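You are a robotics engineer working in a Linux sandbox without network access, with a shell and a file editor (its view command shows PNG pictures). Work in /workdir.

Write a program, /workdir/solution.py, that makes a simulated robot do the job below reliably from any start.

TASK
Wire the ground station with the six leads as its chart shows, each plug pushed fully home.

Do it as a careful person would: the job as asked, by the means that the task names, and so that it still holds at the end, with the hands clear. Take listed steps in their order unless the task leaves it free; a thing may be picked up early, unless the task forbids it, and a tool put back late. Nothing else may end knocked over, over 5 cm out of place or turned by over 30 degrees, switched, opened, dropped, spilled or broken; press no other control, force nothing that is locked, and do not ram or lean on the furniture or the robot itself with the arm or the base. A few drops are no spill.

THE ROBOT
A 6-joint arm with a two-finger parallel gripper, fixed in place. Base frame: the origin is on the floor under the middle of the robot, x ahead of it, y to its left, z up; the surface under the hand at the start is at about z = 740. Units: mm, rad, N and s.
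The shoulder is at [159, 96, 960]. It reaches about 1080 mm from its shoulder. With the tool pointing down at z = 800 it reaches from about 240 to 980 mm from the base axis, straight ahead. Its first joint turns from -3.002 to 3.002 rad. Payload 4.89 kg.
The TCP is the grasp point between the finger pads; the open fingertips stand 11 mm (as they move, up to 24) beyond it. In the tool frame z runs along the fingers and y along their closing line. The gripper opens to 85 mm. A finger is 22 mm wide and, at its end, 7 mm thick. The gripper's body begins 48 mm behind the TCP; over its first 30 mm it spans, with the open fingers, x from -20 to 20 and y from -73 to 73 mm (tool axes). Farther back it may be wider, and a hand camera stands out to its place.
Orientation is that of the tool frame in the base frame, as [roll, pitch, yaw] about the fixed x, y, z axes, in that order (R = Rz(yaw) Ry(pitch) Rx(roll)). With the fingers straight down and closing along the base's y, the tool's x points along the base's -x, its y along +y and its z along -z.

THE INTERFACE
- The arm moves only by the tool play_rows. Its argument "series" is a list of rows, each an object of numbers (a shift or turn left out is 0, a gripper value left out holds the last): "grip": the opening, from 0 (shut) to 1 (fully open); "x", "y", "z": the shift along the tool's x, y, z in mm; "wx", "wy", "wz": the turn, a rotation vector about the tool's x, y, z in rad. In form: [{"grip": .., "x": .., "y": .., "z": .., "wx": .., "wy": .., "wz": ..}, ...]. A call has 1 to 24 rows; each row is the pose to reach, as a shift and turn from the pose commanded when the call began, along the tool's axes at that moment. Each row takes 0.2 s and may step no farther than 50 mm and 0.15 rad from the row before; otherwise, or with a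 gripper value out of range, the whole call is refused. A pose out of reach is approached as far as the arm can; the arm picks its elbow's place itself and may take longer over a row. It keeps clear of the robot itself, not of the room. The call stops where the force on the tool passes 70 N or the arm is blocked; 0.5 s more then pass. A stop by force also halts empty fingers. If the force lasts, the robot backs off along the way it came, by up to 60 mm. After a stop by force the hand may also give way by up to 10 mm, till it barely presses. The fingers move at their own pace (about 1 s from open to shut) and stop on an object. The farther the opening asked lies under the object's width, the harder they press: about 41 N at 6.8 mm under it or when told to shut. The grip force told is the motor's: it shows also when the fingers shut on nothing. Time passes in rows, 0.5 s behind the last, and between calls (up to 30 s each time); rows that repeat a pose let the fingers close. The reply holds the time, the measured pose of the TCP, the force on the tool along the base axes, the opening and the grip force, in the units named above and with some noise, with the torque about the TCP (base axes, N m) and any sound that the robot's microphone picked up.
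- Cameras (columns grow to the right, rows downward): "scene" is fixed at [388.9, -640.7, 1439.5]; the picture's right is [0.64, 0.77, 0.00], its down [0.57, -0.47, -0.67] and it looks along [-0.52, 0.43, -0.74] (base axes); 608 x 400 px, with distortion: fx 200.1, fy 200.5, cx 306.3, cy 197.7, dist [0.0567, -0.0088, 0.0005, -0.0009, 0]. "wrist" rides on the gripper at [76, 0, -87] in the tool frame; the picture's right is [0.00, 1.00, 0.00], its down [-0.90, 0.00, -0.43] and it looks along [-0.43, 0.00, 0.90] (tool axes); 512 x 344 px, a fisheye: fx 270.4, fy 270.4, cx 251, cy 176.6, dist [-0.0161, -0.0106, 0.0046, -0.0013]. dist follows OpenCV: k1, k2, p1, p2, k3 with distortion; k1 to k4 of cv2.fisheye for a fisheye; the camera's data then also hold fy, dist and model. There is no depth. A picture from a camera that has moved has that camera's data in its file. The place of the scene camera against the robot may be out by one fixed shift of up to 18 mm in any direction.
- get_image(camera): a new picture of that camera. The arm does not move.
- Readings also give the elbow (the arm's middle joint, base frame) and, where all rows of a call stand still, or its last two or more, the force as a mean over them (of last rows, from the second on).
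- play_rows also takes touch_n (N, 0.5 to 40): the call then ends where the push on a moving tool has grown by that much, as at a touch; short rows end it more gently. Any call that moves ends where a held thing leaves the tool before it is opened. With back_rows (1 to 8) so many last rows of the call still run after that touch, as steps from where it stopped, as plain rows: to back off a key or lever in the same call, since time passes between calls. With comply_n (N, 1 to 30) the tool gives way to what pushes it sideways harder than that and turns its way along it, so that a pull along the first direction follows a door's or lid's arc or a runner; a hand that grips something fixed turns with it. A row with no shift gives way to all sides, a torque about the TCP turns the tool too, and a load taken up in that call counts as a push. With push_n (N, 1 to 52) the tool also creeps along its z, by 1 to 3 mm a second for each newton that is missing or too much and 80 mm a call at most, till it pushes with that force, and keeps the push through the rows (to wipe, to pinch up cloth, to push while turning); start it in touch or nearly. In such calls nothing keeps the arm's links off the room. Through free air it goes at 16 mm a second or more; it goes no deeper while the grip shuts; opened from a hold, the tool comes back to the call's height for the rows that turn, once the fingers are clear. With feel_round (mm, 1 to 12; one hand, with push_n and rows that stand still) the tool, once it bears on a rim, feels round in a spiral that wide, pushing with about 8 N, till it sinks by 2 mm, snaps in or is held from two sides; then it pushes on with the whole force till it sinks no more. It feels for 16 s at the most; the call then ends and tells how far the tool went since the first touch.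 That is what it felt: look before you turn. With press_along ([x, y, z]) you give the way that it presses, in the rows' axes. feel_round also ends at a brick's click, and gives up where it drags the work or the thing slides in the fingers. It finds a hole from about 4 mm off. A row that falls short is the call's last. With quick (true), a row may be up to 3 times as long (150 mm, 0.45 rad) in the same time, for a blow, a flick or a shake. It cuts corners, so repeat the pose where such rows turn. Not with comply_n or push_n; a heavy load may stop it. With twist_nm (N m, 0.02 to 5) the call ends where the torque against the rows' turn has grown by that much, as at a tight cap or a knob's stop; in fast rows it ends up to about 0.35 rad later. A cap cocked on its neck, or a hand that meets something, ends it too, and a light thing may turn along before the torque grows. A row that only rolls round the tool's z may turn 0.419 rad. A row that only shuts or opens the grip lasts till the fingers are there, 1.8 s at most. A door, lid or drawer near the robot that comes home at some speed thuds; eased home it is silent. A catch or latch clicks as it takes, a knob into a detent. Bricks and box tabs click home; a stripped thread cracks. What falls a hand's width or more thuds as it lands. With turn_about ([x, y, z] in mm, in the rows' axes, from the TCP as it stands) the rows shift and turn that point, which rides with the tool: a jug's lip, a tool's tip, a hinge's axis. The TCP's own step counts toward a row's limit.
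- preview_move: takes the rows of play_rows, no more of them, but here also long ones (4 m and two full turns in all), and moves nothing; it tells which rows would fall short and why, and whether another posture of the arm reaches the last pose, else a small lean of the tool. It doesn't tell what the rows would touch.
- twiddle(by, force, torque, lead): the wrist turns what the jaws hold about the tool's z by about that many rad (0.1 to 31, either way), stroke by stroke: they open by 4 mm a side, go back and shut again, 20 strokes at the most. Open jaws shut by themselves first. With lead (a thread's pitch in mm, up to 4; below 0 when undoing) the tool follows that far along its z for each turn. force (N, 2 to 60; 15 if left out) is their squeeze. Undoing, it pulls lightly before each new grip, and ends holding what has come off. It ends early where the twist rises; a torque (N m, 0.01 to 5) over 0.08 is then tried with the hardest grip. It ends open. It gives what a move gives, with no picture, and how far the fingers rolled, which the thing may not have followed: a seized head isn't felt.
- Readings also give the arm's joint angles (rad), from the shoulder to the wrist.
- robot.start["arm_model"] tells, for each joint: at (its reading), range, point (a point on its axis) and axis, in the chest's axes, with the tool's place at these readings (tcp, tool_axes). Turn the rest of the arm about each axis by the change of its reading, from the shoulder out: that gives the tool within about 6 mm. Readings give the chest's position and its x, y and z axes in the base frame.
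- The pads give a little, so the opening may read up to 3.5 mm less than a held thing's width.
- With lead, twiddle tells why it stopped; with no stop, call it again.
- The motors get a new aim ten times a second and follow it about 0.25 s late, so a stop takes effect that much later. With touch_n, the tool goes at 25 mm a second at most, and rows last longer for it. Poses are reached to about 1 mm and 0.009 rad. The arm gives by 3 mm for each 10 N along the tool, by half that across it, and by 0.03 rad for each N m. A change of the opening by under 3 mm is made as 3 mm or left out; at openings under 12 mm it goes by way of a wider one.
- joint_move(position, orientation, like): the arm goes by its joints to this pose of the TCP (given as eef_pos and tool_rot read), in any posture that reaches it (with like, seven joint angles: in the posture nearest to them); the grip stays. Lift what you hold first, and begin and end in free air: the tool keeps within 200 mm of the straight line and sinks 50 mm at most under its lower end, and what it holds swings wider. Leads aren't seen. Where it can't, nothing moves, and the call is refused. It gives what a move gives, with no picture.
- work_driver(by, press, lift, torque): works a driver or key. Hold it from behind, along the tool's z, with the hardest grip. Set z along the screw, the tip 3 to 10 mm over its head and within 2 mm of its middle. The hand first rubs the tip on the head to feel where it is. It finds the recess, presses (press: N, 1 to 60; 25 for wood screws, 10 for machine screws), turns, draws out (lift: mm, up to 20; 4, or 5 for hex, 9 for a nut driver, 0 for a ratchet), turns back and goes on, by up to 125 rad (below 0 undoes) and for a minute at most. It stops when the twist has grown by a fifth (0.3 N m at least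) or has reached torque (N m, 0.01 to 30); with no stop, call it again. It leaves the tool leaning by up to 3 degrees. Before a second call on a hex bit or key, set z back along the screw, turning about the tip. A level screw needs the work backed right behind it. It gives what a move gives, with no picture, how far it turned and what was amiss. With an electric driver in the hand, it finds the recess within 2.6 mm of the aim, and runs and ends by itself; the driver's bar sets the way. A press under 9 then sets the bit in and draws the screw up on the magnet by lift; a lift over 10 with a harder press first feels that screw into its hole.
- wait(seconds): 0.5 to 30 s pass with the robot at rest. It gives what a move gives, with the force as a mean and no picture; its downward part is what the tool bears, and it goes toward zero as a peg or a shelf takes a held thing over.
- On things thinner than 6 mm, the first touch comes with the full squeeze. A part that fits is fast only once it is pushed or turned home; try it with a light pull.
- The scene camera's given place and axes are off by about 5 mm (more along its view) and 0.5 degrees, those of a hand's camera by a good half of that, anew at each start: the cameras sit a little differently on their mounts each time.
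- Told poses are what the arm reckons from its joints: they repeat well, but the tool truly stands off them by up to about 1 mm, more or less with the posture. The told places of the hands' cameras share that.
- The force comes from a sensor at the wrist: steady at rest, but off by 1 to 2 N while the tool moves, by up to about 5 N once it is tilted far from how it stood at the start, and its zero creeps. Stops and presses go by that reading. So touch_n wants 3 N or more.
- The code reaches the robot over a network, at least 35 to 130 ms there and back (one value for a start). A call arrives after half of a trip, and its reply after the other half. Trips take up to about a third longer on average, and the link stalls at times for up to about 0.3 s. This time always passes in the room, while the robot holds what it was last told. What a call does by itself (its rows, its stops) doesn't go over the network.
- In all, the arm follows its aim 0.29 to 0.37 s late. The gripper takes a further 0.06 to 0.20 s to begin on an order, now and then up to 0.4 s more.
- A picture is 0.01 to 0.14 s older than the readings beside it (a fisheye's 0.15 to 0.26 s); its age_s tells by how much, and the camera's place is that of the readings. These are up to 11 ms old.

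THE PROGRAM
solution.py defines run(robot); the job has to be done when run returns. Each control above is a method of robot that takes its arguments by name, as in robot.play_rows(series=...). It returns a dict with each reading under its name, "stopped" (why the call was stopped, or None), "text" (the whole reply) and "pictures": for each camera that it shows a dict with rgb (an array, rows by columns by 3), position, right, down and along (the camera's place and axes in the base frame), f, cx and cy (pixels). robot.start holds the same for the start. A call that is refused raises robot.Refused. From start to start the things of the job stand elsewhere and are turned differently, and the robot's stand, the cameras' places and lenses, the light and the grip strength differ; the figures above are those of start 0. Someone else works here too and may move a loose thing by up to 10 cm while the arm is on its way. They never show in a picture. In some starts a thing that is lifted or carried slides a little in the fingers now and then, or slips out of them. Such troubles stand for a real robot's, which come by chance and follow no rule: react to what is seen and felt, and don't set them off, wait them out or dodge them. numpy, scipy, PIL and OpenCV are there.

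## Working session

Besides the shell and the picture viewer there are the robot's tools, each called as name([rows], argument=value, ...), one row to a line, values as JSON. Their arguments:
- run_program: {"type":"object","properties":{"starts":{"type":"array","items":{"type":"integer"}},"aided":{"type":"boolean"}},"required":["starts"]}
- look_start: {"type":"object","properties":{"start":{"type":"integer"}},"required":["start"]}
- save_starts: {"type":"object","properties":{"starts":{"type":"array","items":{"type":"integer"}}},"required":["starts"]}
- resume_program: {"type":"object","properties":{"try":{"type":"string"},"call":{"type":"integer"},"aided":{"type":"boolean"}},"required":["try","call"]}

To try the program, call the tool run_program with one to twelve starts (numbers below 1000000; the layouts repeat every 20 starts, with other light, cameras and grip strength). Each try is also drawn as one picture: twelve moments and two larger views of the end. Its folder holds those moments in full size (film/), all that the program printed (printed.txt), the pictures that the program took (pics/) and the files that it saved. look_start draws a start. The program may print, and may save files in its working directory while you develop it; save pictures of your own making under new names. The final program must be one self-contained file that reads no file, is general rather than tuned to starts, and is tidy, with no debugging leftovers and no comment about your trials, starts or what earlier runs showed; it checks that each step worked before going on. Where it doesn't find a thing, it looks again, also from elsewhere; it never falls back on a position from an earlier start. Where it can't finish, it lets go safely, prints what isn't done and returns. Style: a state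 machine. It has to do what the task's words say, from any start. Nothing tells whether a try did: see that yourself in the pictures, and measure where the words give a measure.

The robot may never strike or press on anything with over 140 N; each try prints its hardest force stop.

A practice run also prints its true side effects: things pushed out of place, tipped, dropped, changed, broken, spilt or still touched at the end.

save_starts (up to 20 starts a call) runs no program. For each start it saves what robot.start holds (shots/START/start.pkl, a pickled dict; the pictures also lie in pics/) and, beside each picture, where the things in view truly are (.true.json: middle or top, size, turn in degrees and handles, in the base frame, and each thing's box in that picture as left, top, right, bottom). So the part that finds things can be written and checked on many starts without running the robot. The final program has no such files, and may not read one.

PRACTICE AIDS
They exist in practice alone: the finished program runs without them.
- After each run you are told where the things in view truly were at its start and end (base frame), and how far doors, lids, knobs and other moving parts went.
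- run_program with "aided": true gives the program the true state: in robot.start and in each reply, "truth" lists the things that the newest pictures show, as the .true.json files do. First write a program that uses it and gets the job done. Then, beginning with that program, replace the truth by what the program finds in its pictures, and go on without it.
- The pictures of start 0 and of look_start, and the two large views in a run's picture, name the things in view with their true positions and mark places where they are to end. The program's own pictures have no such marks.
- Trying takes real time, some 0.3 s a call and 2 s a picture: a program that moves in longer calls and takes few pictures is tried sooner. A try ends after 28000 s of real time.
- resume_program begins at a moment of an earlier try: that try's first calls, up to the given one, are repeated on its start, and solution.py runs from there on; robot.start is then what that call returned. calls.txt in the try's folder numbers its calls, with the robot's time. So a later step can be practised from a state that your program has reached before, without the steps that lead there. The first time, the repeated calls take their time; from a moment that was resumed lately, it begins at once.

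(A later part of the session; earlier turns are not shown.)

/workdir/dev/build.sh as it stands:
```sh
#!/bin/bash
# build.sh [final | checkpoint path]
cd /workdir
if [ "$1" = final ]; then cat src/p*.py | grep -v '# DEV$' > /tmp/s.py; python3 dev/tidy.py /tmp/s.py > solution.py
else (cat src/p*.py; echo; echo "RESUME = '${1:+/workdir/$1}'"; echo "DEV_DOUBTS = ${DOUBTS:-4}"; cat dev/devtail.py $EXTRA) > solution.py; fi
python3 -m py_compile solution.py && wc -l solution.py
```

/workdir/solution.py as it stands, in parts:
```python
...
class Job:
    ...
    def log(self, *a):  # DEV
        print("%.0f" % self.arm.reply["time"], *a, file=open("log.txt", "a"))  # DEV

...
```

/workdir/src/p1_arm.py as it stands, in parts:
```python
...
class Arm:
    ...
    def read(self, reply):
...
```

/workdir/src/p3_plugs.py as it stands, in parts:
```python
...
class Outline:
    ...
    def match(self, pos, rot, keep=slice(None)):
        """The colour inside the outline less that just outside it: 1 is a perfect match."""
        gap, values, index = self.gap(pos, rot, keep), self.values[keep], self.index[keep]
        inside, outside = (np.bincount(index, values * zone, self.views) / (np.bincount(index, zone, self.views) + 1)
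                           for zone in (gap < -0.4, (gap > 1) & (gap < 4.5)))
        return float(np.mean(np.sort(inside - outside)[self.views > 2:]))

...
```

```bash
cd /workdir && cat dev/devtail.py dev/short.sh dev/ed.py dev/hv.py dev/top.py; ls runs | tail -20; ls dev
```

```text
class Counting:
    def __init__(self, robot, n=0):
        self.__dict__.update(_robot=robot, n=n, start=robot.start, Refused=robot.Refused)

    def __getattr__(self, name):
        f = getattr(self._robot, name)
        def call(**k):
            self.__dict__["n"] += 1
            return f(**k)
        return call


class DevJob(Job):
    def checkpoint(self):
        d = {k: v for k, v in self.__dict__.items() if k not in ("robot", "arm", "views", "close_views", "planner", "locate")}
        a = {k: v for k, v in self.arm.__dict__.items() if k not in ("robot", "reply", "kin", "truth")}
        import copyreg
        def plain(o):
            if isinstance(o, (Plug, Grasp, Plan)): return (type(o).__name__, {k: plain(v) for k, v in o.__dict__.items()}, "obj")
            if isinstance(o, list): return [plain(x) for x in o]
            if isinstance(o, dict): return {k: plain(v) for k, v in o.items()}
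            return o
        start = {k: v for k, v in self.robot.start.items() if k not in ("pictures", "truth")}
        pickle.dump((plain(d), a, start), open("c%04d.pkl" % self.robot.n, "wb"))
        self.log("[call %d]" % self.robot.n)

    def survey(self):
        self.checkpoint()
        if self.doubts >= DEV_DOUBTS:
            self.log("ABORT")
            return self.finish
        return Job.survey(self)

    def restore(self, path):
        d, a, start = pickle.load(open(path, "rb"))
        def full(o):
            if isinstance(o, tuple) and len(o) == 3 and isinstance(o[2], str) and o[2] == "obj":
                return globals()[o[0]](**{k: full(v) for k, v in o[1].items()})
            if isinstance(o, list): return [full(x) for x in o]
            if isinstance(o, dict): return {k: full(v) for k, v in o.items()}
            return o
        self.__dict__.update(full(d))
        self.arm.__dict__.update(a)
        self.arm.kin = Kinematics(start, self.arm.frame)
        self.arm.read(self.arm.reply)
        self.robot.__dict__.update(start=start, n=int(path[-8:-4]))
        self.doubts = min(self.doubts, 1)
        self.locate = self.survey


def run(robot):
    if RESUME:
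        import types
        reply = robot.start
        robot = Counting(robot)
        robot.__dict__["start"] = dict(pickle.load(open(RESUME, "rb"))[2], **{k: v for k, v in reply.items() if k != "arm_model"})
        job = DevJob(robot)
        job.restore(RESUME)
    else:
        job = DevJob(Counting(robot))
    job.run()
#!/bin/bash
# short.sh run : only the notable lines
grep -E -- '->|RIM|MISS|SHORT|MOVED|NO |BLOCKED|ABORT|PULL|LOST|SLID|REP|RETAKE|heard pop' $1/log.txt | sed -E 's/ spot None//; s/ held [pvd]\([^)]*t(-?[0-9]+) [^)]*\)/ t\1/; s/(lean -?[0-9]\.?[0-9]?)[0-9]*/\1/; s/ \[\[.*//' | cut -c1-${2:-150}
def sub(path, a, b):
    path='/workdir/src/'+path; s=open(path).read(); assert s.count(a)==1, (path,a,s.count(a)); open(path,'w').write(s.replace(a,b))
def block(path, start, end, new):
    path='/workdir/src/'+path; s=open(path).read(); assert s.count(start)==1,(start,s.count(start)); i=s.index(start); j=s.index(end,i) if end else len(s); open(path,'w').write(s[:i]+new+s[j:])
def add(path, new):
    path='/workdir/src/'+path; s=open(path).read().rstrip('\n'); open(path,'w').write(s+'\n'+new)
P0,P1,P2,P3,P4,P5='p0_head.py','p1_arm.py','p2_station.py','p3_plugs.py','p4_plan.py','p5_job.py'
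# hv.py run n... : crops of in-hand/near views with the expected plug drawn
exec(open('/workdir/dev/lib.py').read())
ims=[]; S=float(os.environ.get('S',2)); W=int(os.environ.get('W',80))
for a in sys.argv[1:]:
    if not a[0].isdigit(): run=a; continue
    n,_,ks=a.partition(':'); f=glob.glob(f'{run}/v{int(n):03d}_*.pkl')[0]; V,pl,more=loadv(f)
    for k in ks or '0':
        v=V[int(k)]; pos,rot=v.hand[0]
        if 'held' in more: h=Plug(**more['held']); P=[Plug(h.kind,pos+rot@h.pos,rot@h.rot)]
        elif 'plug' in more: P=[Plug(**more['plug'])]
        else: P=[]
        c=v.project(P[0].along(5) if P else pos+rot[:,2]*20) if not os.environ.get('AT') else v.project(np.array(eval(os.environ['AT']),float))
        im=draw(v,[] if os.environ.get('N') else P,S); im=cv2.copyMakeBorder(im,*[int(W*S)]*4,cv2.BORDER_CONSTANT)
        x,y=(c*S).astype(int).clip(0,(int(512*S),int(344*S))); im=im[y:y+int(2*W*S),x:x+int(2*W*S)].copy()
        cv2.putText(im,f'{run[-2:]} {n}:{k} {f.split("_")[-1][:-4]}',(3,14),0,0.45,(0,255,255),1); ims.append(im)
c=int(os.environ.get('C',4))
while len(ims)%c: ims.append(ims[0]*0)
cv2.imwrite('view/a.png',np.vstack([np.hstack(ims[i:i+c]) for i in range(0,len(ims),c)]))
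# top.py run n ... : top-down mosaic of the table from survey views
exec(open('/workdir/dev/lib.py').read())
ims=[]; cell=float(os.environ.get('CELL',1.15)); Z=float(os.environ.get('Z',3))
for a in sys.argv[1:]:
    if not a[0].isdigit(): run=a; continue
    V,pl,more=loadv(glob.glob(f'{run}/v{int(a):03d}_*.pkl')[0])
    G=grid(UP*Z,X,Y,np.arange(float(os.environ.get('X1',20)),-350,-cell),np.arange(90,-680,-cell)); acc=0; W=1e-12
    for v in V:
        colours(v); w=v.sample(v.open,G)*np.exp(-np.linalg.norm((G-v.pos)[...,:2],axis=-1)/10)
        acc=acc+v.sample(v.rgb.astype(np.float32),G)*w[...,None]; W=W+w*1.0
    im=np.ascontiguousarray((acc/np.maximum(W,1e-30)[...,None]).clip(0,255).astype(np.uint8)[...,::-1]) if 0 else None
    best=np.array([np.where(v.sample(v.open,G)>.99,-np.linalg.norm((G-v.pos)[...,:2],axis=-1),-1e9) for v in V]).argmax(0)
    im=np.ascontiguousarray(np.take_along_axis(np.array([v.sample(v.rgb,G) for v in V]),best[None,...,None],0)[0][...,::-1])
    cv2.putText(im,f'{run[-3:]} {a}',(3,16),0,0.55,(0,255,255),2); ims.append(im)
c=int(os.environ.get('C',2))
while len(ims)%c: ims.append(ims[0]*0)
cv2.imwrite('view/a.png',np.vstack([np.hstack(ims[i:i+c]) for i in range(0,len(ims),c)]))
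022_start9
023_start9
024_start9
025_start40
025_start41
025_start42
025_start43
025_start44
025_start45
025_start46
025_start47
025_start48
025_start49
025_start50
025_start51
026_start45
026_start46
026_start50
026_start51
027_start50
base.py
build.sh
devtail.py
e1.py
e2.py
e3.py
e4.py
e5.py
e6.py
e7.py
e8.py
ed.py
exp.py
frames.pkl
held.pkl
hv.py
kin.py
lib.py
mont.py
pairs.py
sc.py
short.sh
station.py
sv.py
t1.py
t10.py
t11.py
t12.py
t13.py
t14.py
t15.py
t16.py
t17.py
t18.py
t19.py
t2.py
t20.py
t21.py
t22.py
t23.py
t24.py
t25.py
t26.py
t27.py
t3.py
t4.py
t5.py
t6.py
t7.py
t8.py
t9.py
top.py
tracer.py
x1.py
zoom.py
```

```bash
cd /workdir && DOUBTS=8 dev/build.sh && cp -r src old/src_v3a
```

```text
1574 solution.py
```

run_program(starts=[65,66,69,70,71,52])

```text
start 65: the program ran to its end; ended at 1064 s after 790 calls; force stops 0; side effects: none; picture: runs/028_start65/film.png
truly, at the start (base frame, mm): power lead middle [692.0, -103.0, 738.0]; power lead middle [461.0, -381.0, 743.0]; power plug middle [554.0, -451.0, 746.0], turned 42.0 degrees; power plug middle [521.0, -480.0, 746.0], turned 42.0 degrees; power lead middle [383.0, -395.0, 743.0]; power plug middle [459.0, -483.0, 746.0], turned 30.0 degrees; power plug middle [420.0, -504.0, 746.0], turned 30.0 degrees; video lead middle [517.0, -260.0, 744.0]; video plug middle [598.0, -350.0, 746.0], turned 33.0 degrees; video plug middle [557.0, -369.0, 746.0], turned 31.0 degrees; video lead middle [227.0, -514.0, 743.0]; video plug middle [329.0, -574.0, 746.0], turned 49.0 degrees; video plug middle [300.0, -607.0, 746.0], turned 49.0 degrees; data lead middle [558.0, -265.0, 744.0]; data plug middle [672.0, -284.0, 744.0], turned 67.0 degrees; data plug middle [656.0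, -326.0, 744.0], turned 69.0 degrees
truly, at the end (base frame, mm): power lead middle [682.0, -472.0, 849.0]; power plug middle [748.0, -359.0, 797.0], turned 45.0 degrees; power plug middle [561.0, -546.0, 797.0], turned -134.0 degrees; power lead middle [619.0, -583.0, 817.0]; power plug middle [604.0, -503.0, 797.0], turned 45.0 degrees; power plug middle [537.0, -570.0, 797.0], turned -135.0 degrees; power lead middle [526.0, -655.0, 826.0]; power plug middle [513.0, -594.0, 797.0], turned -10.0 degrees; power plug middle [433.0, -674.0, 797.0], turned -135.0 degrees; video lead middle [554.0, -567.0, 882.0]; video plug middle [628.0, -479.0, 795.0], turned 45.0 degrees; video plug middle [462.0, -645.0, 795.0], turned -131.0 degrees; video lead middle [733.0, -443.0, 821.0]; video plug middle [652.0, -455.0, 794.0], turned -135.0 degrees; video plug middle [723.0, -385.0, 795.0], turned 135.0 degrees; data lead middle [758.0, -391.0, 824.0]
All six leads are plugged in.

start 66: the program ran to its end; ended at 1194 s after 881 calls; force stops 0; side effects: none; picture: runs/028_start66/film.png
truly, at the start (base frame, mm): power lead middle [630.0, -160.0, 743.0]; power plug middle [730.0, -218.0, 746.0], turned 49.0 degrees; power plug middle [702.0, -251.0, 746.0], turned 49.0 degrees; power lead middle [412.0, -429.0, 743.0]; power plug middle [527.0, -446.0, 746.0], turned 71.0 degrees; power plug middle [513.0, -488.0, 746.0], turned 70.0 degrees; power lead middle [388.0, -448.0, 745.0]; power plug middle [474.0, -525.0, 746.0], turned 40.0 degrees; power plug middle [439.0, -552.0, 746.0], turned 38.0 degrees; video lead middle [505.0, -278.0, 744.0]; video plug middle [597.0, -353.0, 746.0], turned 41.0 degrees; video plug middle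 [562.0, -380.0, 746.0], turned 39.0 degrees; video lead middle [274.0, -476.0, 743.0]; video plug middle [364.0, -553.0, 746.0], turned 39.0 degrees; video plug middle [330.0, -580.0, 746.0], turned 39.0 degrees; data lead middle [519.0, -216.0, 743.0]
truly, at the end (base frame, mm): power lead middle [623.0, -583.0, 824.0]; power plug middle [604.0, -504.0, 797.0], turned 46.0 degrees; power plug middle [537.0, -570.0, 797.0], turned -135.0 degrees; power lead middle [665.0, -464.0, 870.0]; power plug middle [561.0, -545.0, 797.0], turned 38.0 degrees; power plug middle [748.0, -359.0, 797.0], turned -136.0 degrees; power lead middle [531.0, -647.0, 824.0]; power plug middle [513.0, -594.0, 797.0], turned 45.0 degrees; power plug middle [433.0, -675.0, 797.0], turned -135.0 degrees; video lead middle [739.0, -412.0, 825.0]; video plug middle [652.0, -455.0, 795.0], turned -135.0 degrees; video plug middle [723.0, -385.0, 794.0], turned -135.0 degrees; video lead middle [583.0, -601.0, 849.0]; video plug middle [463.0, -645.0, 795.0], turned -135.0 degrees; video plug middle [628.0, -479.0, 795.0], turned -135.0 degrees; data lead middle [753.0, -417.0, 823.0]
All six leads are plugged in.

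start 69: the program ran to its end; ended at 1119 s after 810 calls; force stops 0; side effects: none; picture: runs/028_start69/film.png
truly, at the start (base frame, mm): power lead middle [604.0, -92.0, 743.0]; power plug middle [716.0, -122.0, 746.0], turned 64.0 degrees; power plug middle [697.0, -162.0, 746.0], turned 64.0 degrees; power lead middle [379.0, -269.0, 743.0]; power plug middle [485.0, -317.0, 746.0], turned 55.0 degrees; power plug middle [460.0, -352.0, 746.0], turned 55.0 degrees; power lead middle [292.0, -322.0, 743.0]; power plug middle [385.0, -392.0, 746.0], turned 42.0 degrees; power plug middle [353.0, -421.0, 746.0], turned 42.0 degrees; video lead middle [440.0, -195.0, 743.0]; video plug middle [553.0, -231.0, 746.0], turned 62.0 degrees; video plug middle [532.0, -270.0, 746.0], turned 62.0 degrees; video lead middle [302.0, -411.0, 743.0]; video plug middle [384.0, -500.0, 746.0], turned 23.0 degrees; video plug middle [343.0, -516.0, 746.0], turned 23.0 degrees; data lead middle [505.0, -140.0, 742.0]
truly, at the end (base frame, mm): power lead middle [627.0, -354.0, 870.0]; power plug middle [712.0, -253.0, 797.0], turned 44.0 degrees; power plug middle [526.0, -440.0, 797.0], turned -134.0 degrees; power lead middle [584.0, -477.0, 816.0]; power plug middle [568.0, -397.0, 797.0], turned 45.0 degrees; power plug middle [502.0, -464.0, 797.0], turned -135.0 degrees; power lead middle [485.0, -532.0, 805.0]; power plug middle [478.0, -488.0, 797.0], turned 45.0 degrees; power plug middle [397.0, -569.0, 797.0], turned -136.0 degrees; video lead middle [708.0, -348.0, 858.0]; video plug middle [687.0, -279.0, 795.0], turned 44.0 degrees; video plug middle [617.0, -349.0, 795.0], turned -135.0 degrees; video lead middle [539.0, -484.0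, 866.0]; video plug middle [592.0, -373.0, 795.0], turned 1.0 degrees; video plug middle [427.0, -539.0, 795.0], turned -135.0 degrees; data lead middle [722.0, -302.0, 824.0]
All six leads are plugged in.

start 70: the program ran to its end; ended at 1030 s after 741 calls; force stops 0; side effects: none; picture: runs/028_start70/film.png
truly, at the start (base frame, mm): power lead middle [641.0, -134.0, 743.0]; power plug middle [719.0, -220.0, 746.0], turned 31.0 degrees; power plug middle [682.0, -243.0, 746.0], turned 31.0 degrees; power lead middle [350.0, -352.0, 744.0]; power plug middle [457.0, -398.0, 746.0], turned 57.0 degrees; power plug middle [432.0, -434.0, 746.0], turned 53.0 degrees; power lead middle [319.0, -359.0, 743.0]; power plug middle [387.0, -452.0, 746.0], turned 25.0 degrees; power plug middle [346.0, -473.0, 746.0], turned 24.0 degrees; video lead middle [471.0, -267.0, 743.0]; video plug middle [552.0, -353.0, 746.0], turned 32.0 degrees; video plug middle [515.0, -377.0, 746.0], turned 32.0 degrees; video lead middle [239.0, -536.0, 743.0]; video plug middle [330.0, -611.0, 746.0], turned 40.0 degrees; video plug middle [297.0, -639.0, 746.0], turned 40.0 degrees; data lead middle [525.0, -150.0, 742.0]
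truly, at the end (base frame, mm): power lead middle [620.0, -417.0, 847.0]; power plug middle [713.0, -324.0, 797.0], turned 45.0 degrees; power plug middle [526.0, -510.0, 797.0], turned -135.0 degrees; power lead middle [585.0, -547.0, 816.0]; power plug middle [568.0, -468.0, 797.0], turned 45.0 degrees; power plug middle [503.0, -535.0, 797.0], turned -135.0 degrees; power lead middle [496.0, -613.0, 824.0]; power plug middle [478.0, -559.0, 797.0], turned 45.0 degrees; power plug middle [398.0, -640.0, 797.0], turned -135.0 degrees; video lead middle [703.0, -378.0, 824.0]; video plug middle [617.0, -420.0, 794.0], turned -134.0 degrees; video plug middle [687.0, -349.0, 795.0], turned -135.0 degrees; video lead middle [507.0, -548.0, 835.0]; video plug middle [427.0, -610.0, 795.0], turned -135.0 degrees; video plug middle [593.0, -444.0, 794.0], turned 45.0 degrees; data lead middle [718.0, -381.0, 824.0]
All six leads are plugged in.

start 71: the program ran to its end; ended at 1012 s after 724 calls; force stops 0; side effects: none; picture: runs/028_start71/film.png
truly, at the start (base frame, mm): power lead middle [623.0, -151.0, 743.0]; power plug middle [730.0, -197.0, 746.0], turned 59.0 degrees; power plug middle [704.0, -232.0, 746.0], turned 54.0 degrees; power lead middle [362.0, -367.0, 743.0]; power plug middle [471.0, -405.0, 746.0], turned 63.0 degrees; power plug middle [454.0, -434.0, 746.0], turned 62.0 degrees; power lead middle [349.0, -341.0, 745.0]; power plug middle [391.0, -448.0, 746.0], turned 6.0 degrees; power plug middle [349.0, -458.0, 746.0], turned 13.0 degrees; video lead middle [445.0, -337.0, 744.0]; video plug middle [565.0, -348.0, 746.0], turned 76.0 degrees; video plug middle [548.0, -386.0, 746.0], turned 73.0 degrees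; video lead middle [183.0, -489.0, 743.0]; video plug middle [301.0, -499.0, 746.0], turned 74.0 degrees; video plug middle [289.0, -542.0, 746.0], turned 74.0 degrees; data lead middle [550.0, -192.0, 742.0]
truly, at the end (base frame, mm): power lead middle [645.0, -448.0, 862.0]; power plug middle [713.0, -324.0, 797.0], turned 44.0 degrees; power plug middle [526.0, -511.0, 797.0], turned -135.0 degrees; power lead middle [579.0, -549.0, 812.0]; power plug middle [568.0, -468.0, 797.0], turned 45.0 degrees; power plug middle [502.0, -535.0, 797.0], turned -135.0 degrees; power lead middle [485.0, -613.0, 812.0]; power plug middle [397.0, -639.0, 797.0], turned -135.0 degrees; power plug middle [478.0, -559.0, 797.0], turned 135.0 degrees; video lead middle [698.0, -420.0, 810.0]; video plug middle [687.0, -349.0, 794.0], turned -45.0 degrees; video plug middle [617.0, -420.0, 794.0], turned -135.0 degrees; video lead middle [539.0, -555.0, 868.0]; video plug middle [592.0, -444.0, 795.0], turned 45.0 degrees; video plug middle [427.0, -610.0, 794.0], turned -135.0 degrees; data lead middle [716.0, -382.0, 823.0]
All six leads are plugged in.

start 52: the program ran to its end; ended at 1197 s after 914 calls; force stops 0; side effects: none; picture: runs/028_start52/film.png
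truly, at the start (base frame, mm): power lead middle [544.0, -136.0, 743.0]; power plug middle [650.0, -185.0, 746.0], turned 54.0 degrees; power plug middle [624.0, -221.0, 746.0], turned 54.0 degrees; power lead middle [280.0, -361.0, 743.0]; power plug middle [394.0, -377.0, 746.0], turned 71.0 degrees; power plug middle [380.0, -419.0, 746.0], turned 71.0 degrees; power lead middle [245.0, -432.0, 743.0]; power plug middle [356.0, -464.0, 746.0], turned 63.0 degrees; power plug middle [336.0, -503.0, 746.0], turned 63.0 degrees; video lead middle [407.0, -235.0, 745.0]; video plug middle [473.0, -333.0, 746.0], turned 23.0 degrees; video plug middle [432.0, -350.0, 746.0], turned 25.0 degrees; video lead middle [175.0, -511.0, 743.0]; video plug middle [284.0, -557.0, 746.0], turned 56.0 degrees; video plug middle [259.0, -594.0, 746.0], turned 56.0 degrees; data lead middle [454.0, -260.0, 743.0]
truly, at the end (base frame, mm): power lead middle [577.0, -445.0, 852.0]; power plug middle [642.0, -324.0, 797.0], turned 44.0 degrees; power plug middle [455.0, -511.0, 797.0], turned -135.0 degrees; power lead middle [515.0, -547.0, 816.0]; power plug middle [498.0, -468.0, 797.0], turned 46.0 degrees; power plug middle [432.0, -535.0, 797.0], turned -135.0 degrees; power lead middle [420.0, -624.0, 845.0]; power plug middle [407.0, -559.0, 797.0], turned -44.0 degrees; power plug middle [327.0, -639.0, 797.0], turned -135.0 degrees; video lead middle [636.0, -423.0, 840.0]; video plug middle [546.0, -420.0, 794.0], turned -135.0 degrees; video plug middle [616.0, -349.0, 795.0], turned 135.0 degrees; video lead middle [433.0, -541.0, 817.0]; video plug middle [357.0, -610.0, 795.0], turned -135.0 degrees; video plug middle [522.0, -444.0, 794.0], turned 136.0 degrees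; data lead middle [651.0, -386.0, 859.0]
All six leads are plugged in.
```

```bash
cd /workdir && ls runs/028_start65 | grep -v pkl; for s in 65 66 69 70 71 52; do echo == $s; dev/short.sh runs/028_start$s 130 | grep -v -- '-> .*lean [-0-9]' ; done; cat runs/028_start65/printed.txt | head
```

```text
calls.txt
film
film.png
log.txt
pics
printed.txt
solution.py
== 65
325 MISS 15
936 RIM 14.4
943 RIM 14.4
950 RIM 14.7
== 66
460 NO PLAN RECORDER 5V [] [p(19.7 -508.4 91.5 h-120 t-14 r-42 m0.58)]
484 NO PLAN RECORDER 5V [] []
507 NO PLAN RECORDER 5V [] [p(27.6 -502.3 84.0 h-101 t4 r30 m0.59)]
531 NO PLAN RECORDER 5V [] []
556 RETAKE POWER 5V
572      heard pop [ -21. -369.   91.]
916 RIM 9.1
== 69
262 RIM 9.9
269 RIM 10.0
852 NO SNAP -2.9
== 70
904 RIM 15.0
911 RIM 15.0
== 71
== 52
168 RIM 9.2
174 RIM 9.5
181 RIM 9.3
188 RIM 9.5
196 RIM 9.6
204 RIM 9.5
212 RIM 9.0
219 RIM 9.5
226 RIM 9.4
234 RIM 9.5
240 RIM 9.1
249 RIM 9.5
274 NO SNAP 2.8
310 NO SNAP 2.8
329 RIM 11.9
341 RIM 11.8
All six leads are plugged in.
```

View /workdir/runs/028_start52/film.png

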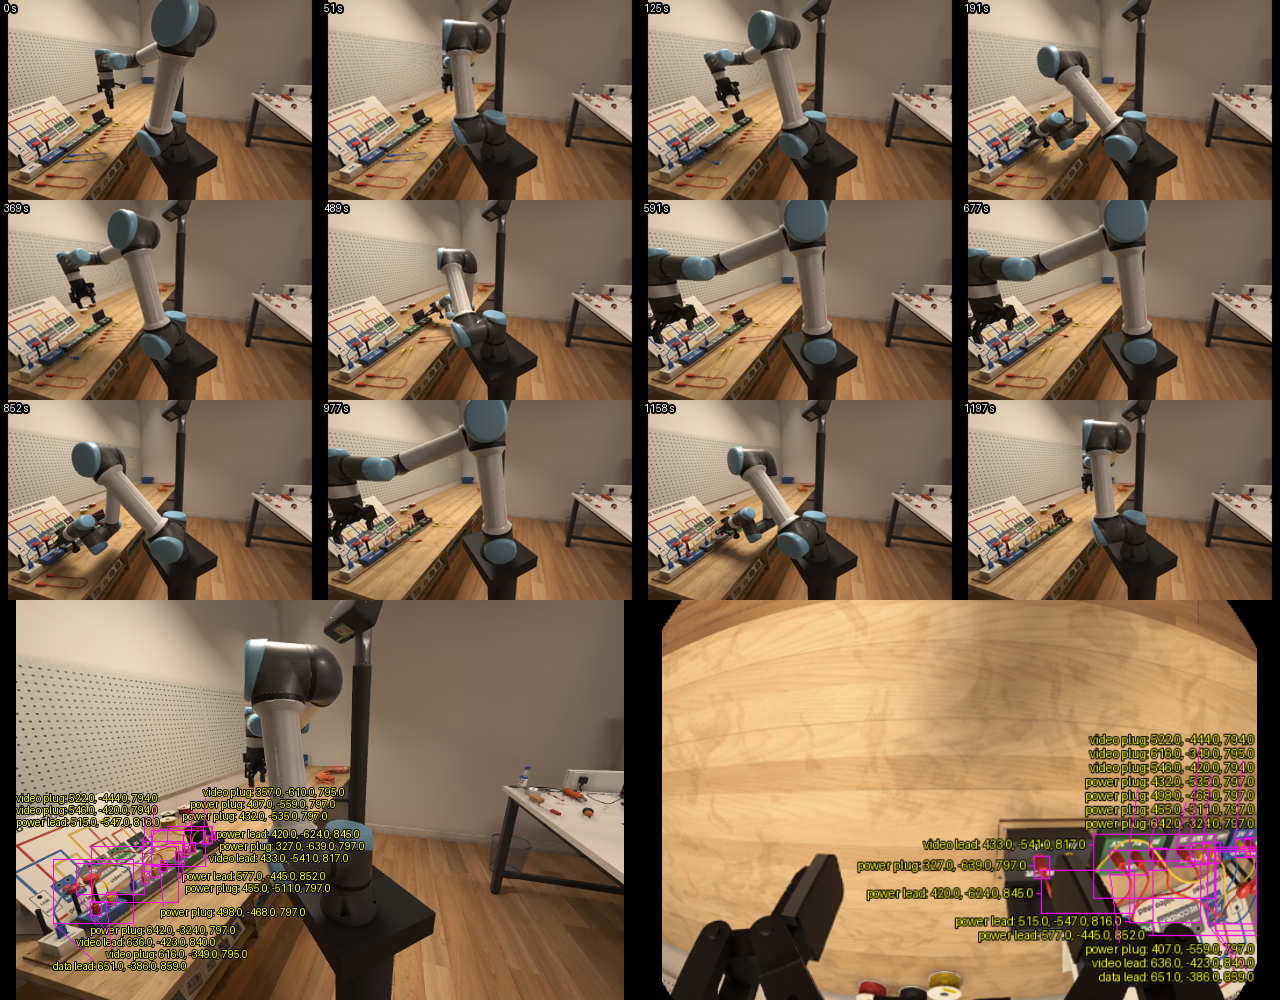

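```bash
cd /workdir && awk '$1>=120 && $1<=400' runs/028_start52/log.txt | cut -c1-220; echo; awk '$1>=800 && $1<=900' runs/028_start69/log.txt | cut -c1-260; echo;  awk '$1>=380 && $1<=680' runs/028_start66/log.txt | grep -v seats| cut -c1-220
```

```text
132 survey 5 n 7 scene 3
132   seats 0.7 / 0
132   ends d(-143.7 -103.5 6.7 h-167 t6 r4 m0.91) 0.3 off [ 6. -8.  1.]
132 -> RECORDER USB d(-143.7 -103.5 6.7 h-167 t6 r4 m0.91) spot None held d(-1.6 -0.0 23.6 h0 t-36 r0 m0.00) w 16.0 32.0 cost 0.0 lean 0 [[-75.0, -172.0, 104.0]]
146   near 6 7 d(-143.7 -103.1 6.1 h-168 t6 r4 m0.94) [-0.   0.4 -0.5]
151   down False [0.8 0.8 0.4] [-0.   0.4  0.5]
154   shut 15.9 [0.7 0.8 0.5] [-0.   0.4  0.5]
156    held 7 15.9 slide 1.25
162   carried 16.3 [-0.6 -0.9 -0.4] scene 4
162    held 8 16.3 slide -1.0
166   push 10.1/-0 9.7/4 9.2/11 [0.5 0.9] [-0.6  0.6]
168   eased 9.2 [-1.5 -1.5  2.9]
168 RIM 9.2
173   push 9.5/1 9.6/4 9.6/11 [-1.9  0.1] [-0.7  0.3]
174   eased 9.5 [-1.3 -1.6  0. ]
174 RIM 9.5
180   push 9.2/1 9.1/4 9.2/10 [2.1 0.1] [-0.5  0.4]
181   eased 9.3 [-1.6 -1.3 -0.4]
181 RIM 9.3
187   push 9.8/-0 9.4/3 9.4/11 [-0.1 -1.3] [-0.8  0.1]
188   eased 9.5 [-1.2 -1.6 -0.1]
188 RIM 9.5
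195   push 10.2/-0 9.6/4 9.6/8 9.6/14 [0. 2.] [-0.7  0.6]
196   eased 9.6 [-1.4 -1.8 -0.7]
196 RIM 9.6
203   push 9.8/-0 9.4/4 9.4/8 9.4/15 [-3.5 -0.1] [-0.4  0.5]
204   eased 9.5 [-1.2 -1.1  0.1]
204 RIM 9.5
211   push 9.7/-0 8.9/3 9.0/9 9.0/13 [3.1 0.7] [0.2 0.6]
212   eased 9.0 [-0.9 -1.6  0.4]
212 RIM 9.0
218   push 9.4/1 9.4/5 9.5/12 [-1.8 -1.6] [-0.8  0.2]
219   eased 9.5 [-1.3 -1.   0. ]
219 RIM 9.5
225   push 9.7/0 9.3/4 9.4/10 [1.2 1.5] [-0.6  0.1]
226   eased 9.4 [-1.1 -1.4 -0.1]
226 RIM 9.4
232   push 9.6/0 9.5/4 9.5/9 9.5/16 [-1.3  2.1] [0.1 0.9]
234   eased 9.5 [-1.  -1.8  0. ]
234 RIM 9.5
239   push 9.9/0 9.0/4 9.1/11 [ 1.7 -1.4] [-0.   0.3]
240   eased 9.1 [-1.3 -1.5  0. ]
240 RIM 9.1
248   push 10.2/0 9.3/5 9.3/9 9.2/16 [-4.7 -0.2] [-0.9  0.2]
249   eased 9.5 [-1.4 -1.   1. ]
249 RIM 9.5
272   push 9.4/1 8.0/3 7.2/7 7.1/12 7.1/18 6.8/23 rock 4.7/19 4.7/22 rock 3.6/22 3.5/26 rock 2.5/24 2.5/29 [5.4 0.4] [2.1 1.5]
274   eased 2.8 [-1.6 -1.2 -2.6]
274 NO SNAP 2.8
275    held 9 15.9 slide -1.75
287   SWEEP
308   push 9.9/0 8.3/1 7.0/6 7.0/10 7.0/16 6.9/21 rock 5.0/18 5.0/22 rock 4.3/22 4.3/26 rock 3.5/24 3.0/28 [5.9 0.5] [ 0.2 -1.6]
310   eased 2.8 [-0.8 -0.  -3.5]
310 NO SNAP 2.8
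311    held 10 15.9 slide -1.0
323   SWEEP
328   push 12.0/4 11.8/9 11.9/15 [4.3 0.3] [ 0.2 -0.2]
329   eased 11.9 [-0.9 -1.9 -0.1]
329 RIM 11.9
337   SWEEP
340   push 11.7/4 11.7/12 [4.3 0.3] [-0.7  0.3]
341   eased 11.8 [-1.6 -2.1  0.2]
341 RIM 11.8
345 PUT DOWN
358 [call 268]
375 survey 11 n 7 scene 5
375   seats 0.9 / 0
375   ends d(-114.7 -126.2 12.0 h-142 t25 r-15 m0.90) 0.3 off [-5. -6.  8.]
375 -> RECORDER USB d(-114.7 -126.2 12.0 h-142 t25 r-15 m0.90) spot None held d(-1.6 0.0 23.6 h-0 t-36 r-0 m0.00) w 16.0 32.0 cost 0.8 lean 0 [[-75.0, -172.0, 104.0]]
388   near 12 8 d(-114.7 -126.1 12.3 h-142 t25 r-16 m0.92) [-0.   0.1  0.3]
393   down False [0.2 0.1 0.2] [ 0.2 -0.7  0. ]
396   shut 15.9 [0.1 0.1 0.4] [ 0.6 -1.5 -0.2]
398    held 13 15.9 slide 0.25

808   near 38 9 p(-109.6 -287.5 6.0 h-138 t-0 r0 m0.83) [-0.4 -0.4  0. ]
814   down False [ 0.2 -0.4 -0.1] [0.5 0.8 0.4]
816   shut 12.5 [ 0.4 -0.3  0.4] [0.7 1.2 0.7]
818    held 39 12.5 slide 1.75
824   carried 12.5 [ 0.3  0.9 -0.7] scene 20
824    held 40 12.5 slide -1.5
850   push 9.7/2 8.2/4 7.0/7 6.0/10 5.7/14 5.1/18 4.6/22 rock 3.5/19 3.5/24 rock 1.8/21 1.7/25 rock -0.6/21 -0.5/25 -3.4/26 -4.4/29 [-5.9  0. ] [-5.9  0.5]
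852   eased -2.9 [-2.9  1.3  4.7]
852 NO SNAP -2.9
854    held 41 12.0 slide -8.0
856 PUT DOWN
869 [call 614]
887 survey 42 n 7 scene 21
887   seats -0.8 -0.9 -0.3 -0.9 -0.9 -0.3 -0.9 -0.6 -0.6 / 0
887   ends p(-146.7 -213.2 8.1 h170 t7 r1 m0.89) 0.1 off [-2.  3.  2.]
887 -> RECEIVER 9V p(-146.7 -213.2 8.1 h170 t7 r1 m0.89) spot None held p(-0.9 -0.0 23.4 h0 t-32 r-0 m0.00) w 12.0 28.0 cost 0.4 lean 0 [[-75.0, -72.0, 103.0]]

396   near 18 6 p(-109.3 -28.6 6.0 h4 t-0 r0 m0.91) [ 0.3 -0.   0. ]
401   down False [ 1.5 -1.5  1.2] [-0.4 -0.2  0.3]
404   shut 12.0 [ 1.6 -1.6  1.3] [-0.4 -0.2  0.4]
406    held 19 12.0 slide 1.25
422   carried 12.0 [ 2.9 -1.7  1.6] scene 10
422    held 20 12.0 slide -0.75
431      heard snap [ -22. -369.   70.]
434   push 10.1/-0 8.3/2 7.2/5 5.9/7 5.1/10 4.3/14 0.2/13S 0.1/17 0.2/21 [-0.2  1.1] [-0.9  0.4]
435   eased 0.2 [ 2.6 -1.3  3. ]
439 [call 309]
460 survey 21 n 7 scene 11
460   ends p(19.7 -508.4 91.5 h-120 t-14 r-42 m0.58) 14.0 off [ 170. -223.   86.]
460 NO PLAN RECORDER 5V [] [p(19.7 -508.4 91.5 h-120 t-14 r-42 m0.58)]
460 [call 332]
484 survey 22 n 7 scene 12
484   ends off None
484 NO PLAN RECORDER 5V [] []
484 [call 354]
507 survey 23 n 7 scene 13
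507   ends p(27.6 -502.3 84.0 h-101 t4 r30 m0.59) 9.4 off [ 178. -217.   78.]
507 NO PLAN RECORDER 5V [] [p(27.6 -502.3 84.0 h-101 t4 r30 m0.59)]
507 [call 376]
531 survey 24 n 7 scene 14
531   ends off None
531 NO PLAN RECORDER 5V [] []
531 [call 398]
556 survey 25 n 7 scene 15
556 RETAKE POWER 5V
572      heard pop [ -21. -369.   91.]
590    held 26 12.0 slide 2.0
599      heard snap [ -21. -369.   71.]
603   push 10.1/-0 8.2/2 7.4/4 5.8/7 4.9/10 4.3/13 -0.1/10S -0.1/15 -0.1/20 -0.1/24 [0.2 1.3] [-0.5 -0.5]
604   eased -0.0 [ 3.  -1.8  2.1]
608 [call 446]
629 survey 27 n 7 scene 16
629   ends p(-127.5 -317.4 9.8 h-165 t14 r0 m0.82) 1.0 p(20.2 -507.3 91.2 h-123 t-20 r31 m0.57) 14.4 p(-121.7 -340.6 6.0 h51 t-0 r0 m0.75) 19.2 off [ 22. -32.   4.]
629 -> RECORDER 5V p(-127.5 -317.4 9.8 h-165 t14 r0 m0.82) spot None held p(-3.1 -0.0 25.8 h-0 t-36 r-0 m0.00) w 12.0 28.0 cost 4.2 lean 0 [[-78.0, -276.0, 104.0]]
644   near 28 9 p(-127.8 -317.3 9.7 h-165 t13 r1 m0.84) [-0.3  0.1 -0.1]
649   down False [-1.2  2.4 -1. ] [0.3 0.2 0.4]
651   shut 12.3 [-1.5  2.  -0.6] [0.5 0.3 0.7]
653    held 29 12.3 slide 1.5
659   carried 12.0 [ 2.6 -1.3  1.6] scene 17
659    held 30 12.0 slide -0.5
669      heard snap [ -24. -275.   70.]
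671   push 9.3/-1 8.2/2 6.9/5 5.5/7 4.8/11 4.2/14 -0.0/12S -0.1/16 -0.1/22 [-0.4  0.9] [-1.7  0.8]
672   eased -0.4 [ 0.1 -2.1  3.5]
677 [call 500]
```

```bash
cd /workdir && S=2.4 W=66 python3 dev/hv.py runs/028_start52 6 7 8 9 runs/028_start69 38 39 40 41
```

```text
(no output)
```

View /workdir/view/a.png

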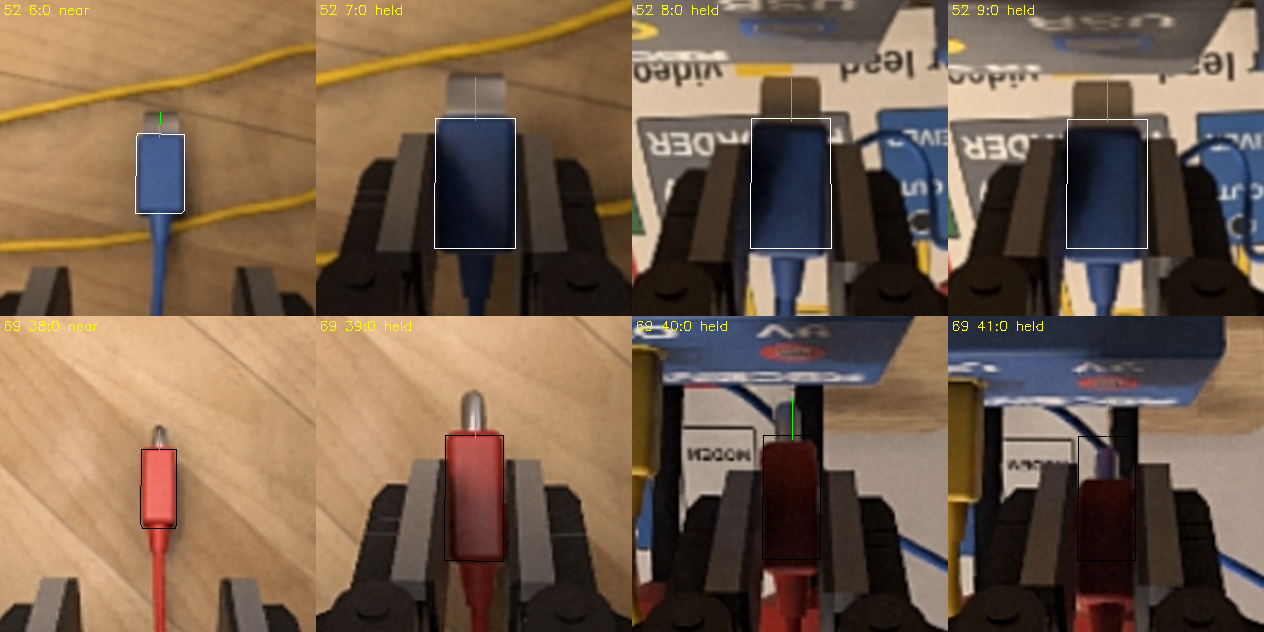

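```bash
cd /workdir && X1=120 python3 dev/top.py runs/028_start66 17 21 25 27; awk '$1>=340 && $1<=400' runs/028_start66/log.txt | cut -c1-220
```

```text
346      heard snap [ -22. -403.   69.]
348   push 9.3/-1 8.8/3 8.8/8 5.4/8 4.7/11 4.2/14 -0.2/11S -0.2/17 -0.2/20 [-1.7  1.3] [ 0.4 -0.4]
350   eased -0.2 [ 4.7 -3.4  3.3]
354 [call 249]
375 survey 17 n 7 scene 9
375   seats 0.1 1.0 1.0 -0.3 / 0
375 -> POWER 5V p(-109.6 -28.5 6.0 h5 t-0 r0 m0.90) spot None held p(-2.2 0.0 24.4 h0 t-36 r-0 m0.00) w 12.0 28.0 cost 0.0 lean 0 [[-180.0, -340.0, 560.0]]
396   near 18 6 p(-109.3 -28.6 6.0 h4 t-0 r0 m0.91) [ 0.3 -0.   0. ]
```

View /workdir/view/a.png

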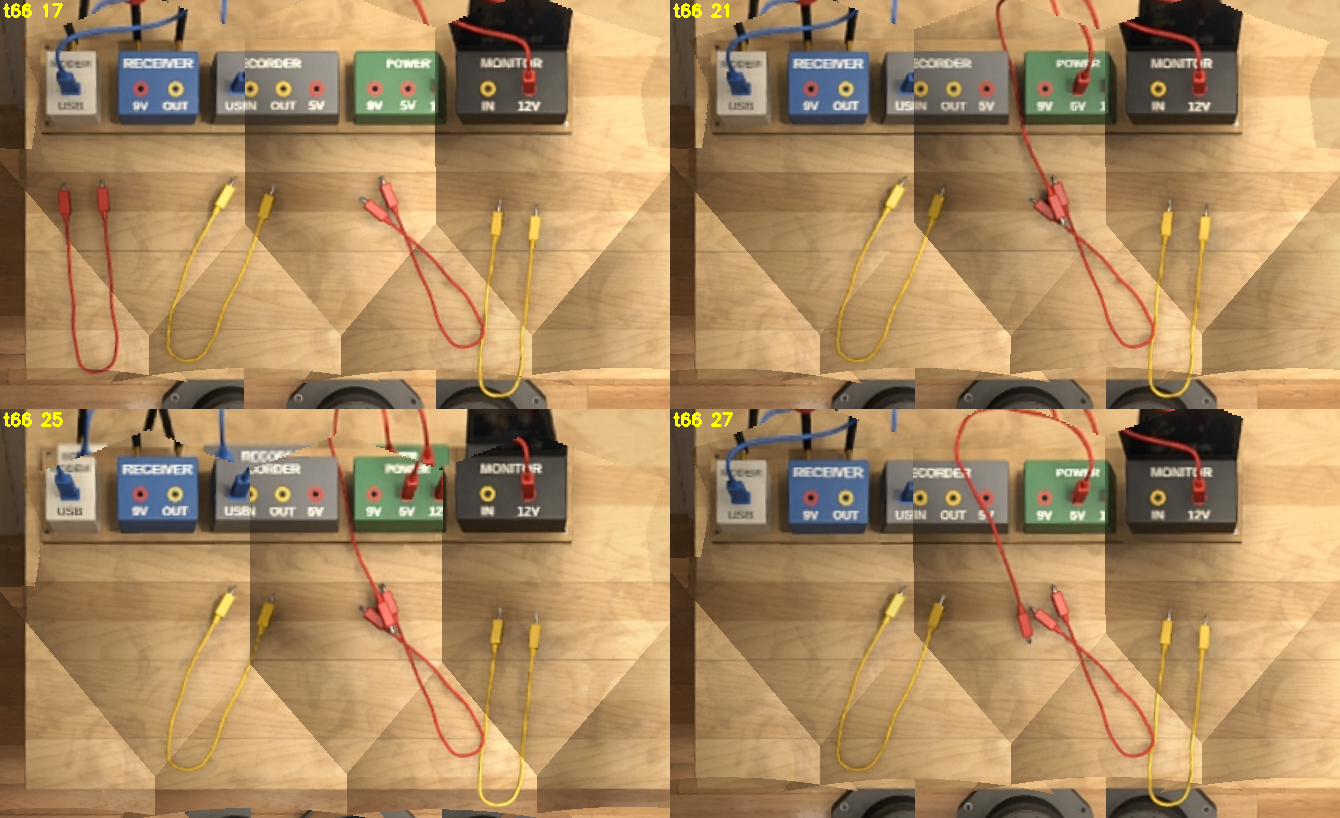

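```bash
cd /workdir && cat > dev/land.py <<'E'
import sys,re,glob,collections
R=collections.defaultdict(list)
for d in sys.argv[1:]:
    L=open(d+'/log.txt').read().splitlines(); pend=None
    for l in L:
        m=re.match(r'\d+ -> (\S+ \S+) .*\[\[(\S+), (\S+), (\S+)\]\]',l)
        if m and float(m[4])>400: pend=(m[1],float(m[2]),float(m[3]),float(m[4]))
        elif m: pend=None
        m=re.match(r'\d+   ends \w\((\S+) (\S+) (\S+) h(\S+) ',l)
        if m and pend: R[pend[0]].append('%s hang(%.0f %.0f %.0f) -> (%.0f %+.0f z%.0f h%s)'%(d[-3:],*pend[1:],float(m[1]),float(m[2])-pend[2],float(m[3]),m[4])); pend=None
for k,v in R.items(): print(k); print('\n'.join('  '+x for x in v))
E
python3 dev/land.py runs/028_start*
```

```text
MODEM USB
  t52 hang(-180 -40 560) -> (-144 -64 z7 h-167)
  t65 hang(-180 -40 560) -> (-142 -77 z12 h-159)
  t66 hang(-180 -40 560) -> (-117 -53 z4 h152)
  t69 hang(-180 -50 560) -> (-108 -38 z11 h178)
  t70 hang(-180 -40 560) -> (-98 -37 z4 h137)
  t71 hang(-180 -50 560) -> (-106 -32 z4 h144)
MONITOR 12V
  t52 hang(-180 -488 560) -> (-119 +24 z10 h-155)
  t65 hang(-180 -498 560) -> (-118 +22 z11 h-151)
  t66 hang(-180 -478 560) -> (-118 +18 z9 h-148)
  t69 hang(-180 -608 560) -> (-110 +34 z6 h-126)
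  t70 hang(-180 -508 560) -> (-112 +16 z8 h-143)
  t71 hang(-180 -488 560) -> (-154 +98 z6 h162)
POWER 5V
  t52 hang(-180 -370 560) -> (-124 +21 z9 h-154)
  t65 hang(-180 -370 560) -> (-122 +19 z10 h-150)
  t66 hang(-180 -340 560) -> (20 -168 z92 h-120)
  t69 hang(-180 -380 560) -> (-127 +22 z9 h-154)
  t70 hang(-180 -390 560) -> (-119 +25 z8 h-152)
  t71 hang(-180 -450 560) -> (-120 +30 z9 h-148)
RECORDER IN
  t52 hang(-180 -208 560) -> (-156 +102 z10 h171)
  t65 hang(-180 -288 560) -> (-138 +64 z6 h-139)
  t66 hang(-180 -208 560) -> (-180 +90 z6 h-178)
  t69 hang(-180 -208 560) -> (-135 +21 z6 h-155)
  t70 hang(-180 -208 560) -> (-181 +63 z6 h-169)
  t71 hang(-180 -208 560) -> (-157 +63 z6 h173)
POWER 9V
  t52 hang(-180 -336 560) -> (-112 +44 z6 h-145)
  t65 hang(-180 -336 560) -> (-130 +67 z6 h-162)
  t66 hang(-180 -336 560) -> (-133 +42 z6 h-150)
  t69 hang(-180 -336 560) -> (-109 +49 z6 h-138)
  t70 hang(-180 -336 560) -> (-103 +3 z6 h-131)
  t71 hang(-180 -336 560) -> (-135 +104 z8 h160)
MONITOR IN
  t52 hang(-180 -476 560) -> (-102 +18 z6 h-162)
  t65 hang(-180 -476 560) -> (-126 +51 z8 h-161)
  t66 hang(-180 -476 560) -> (-94 +22 z8 h-170)
  t69 hang(-180 -476 560) -> (-122 +9 z6 h-139)
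  t70 hang(-180 -476 560) -> (-122 +82 z6 h166)
  t71 hang(-180 -476 560) -> (-117 +15 z7 h-142)
```

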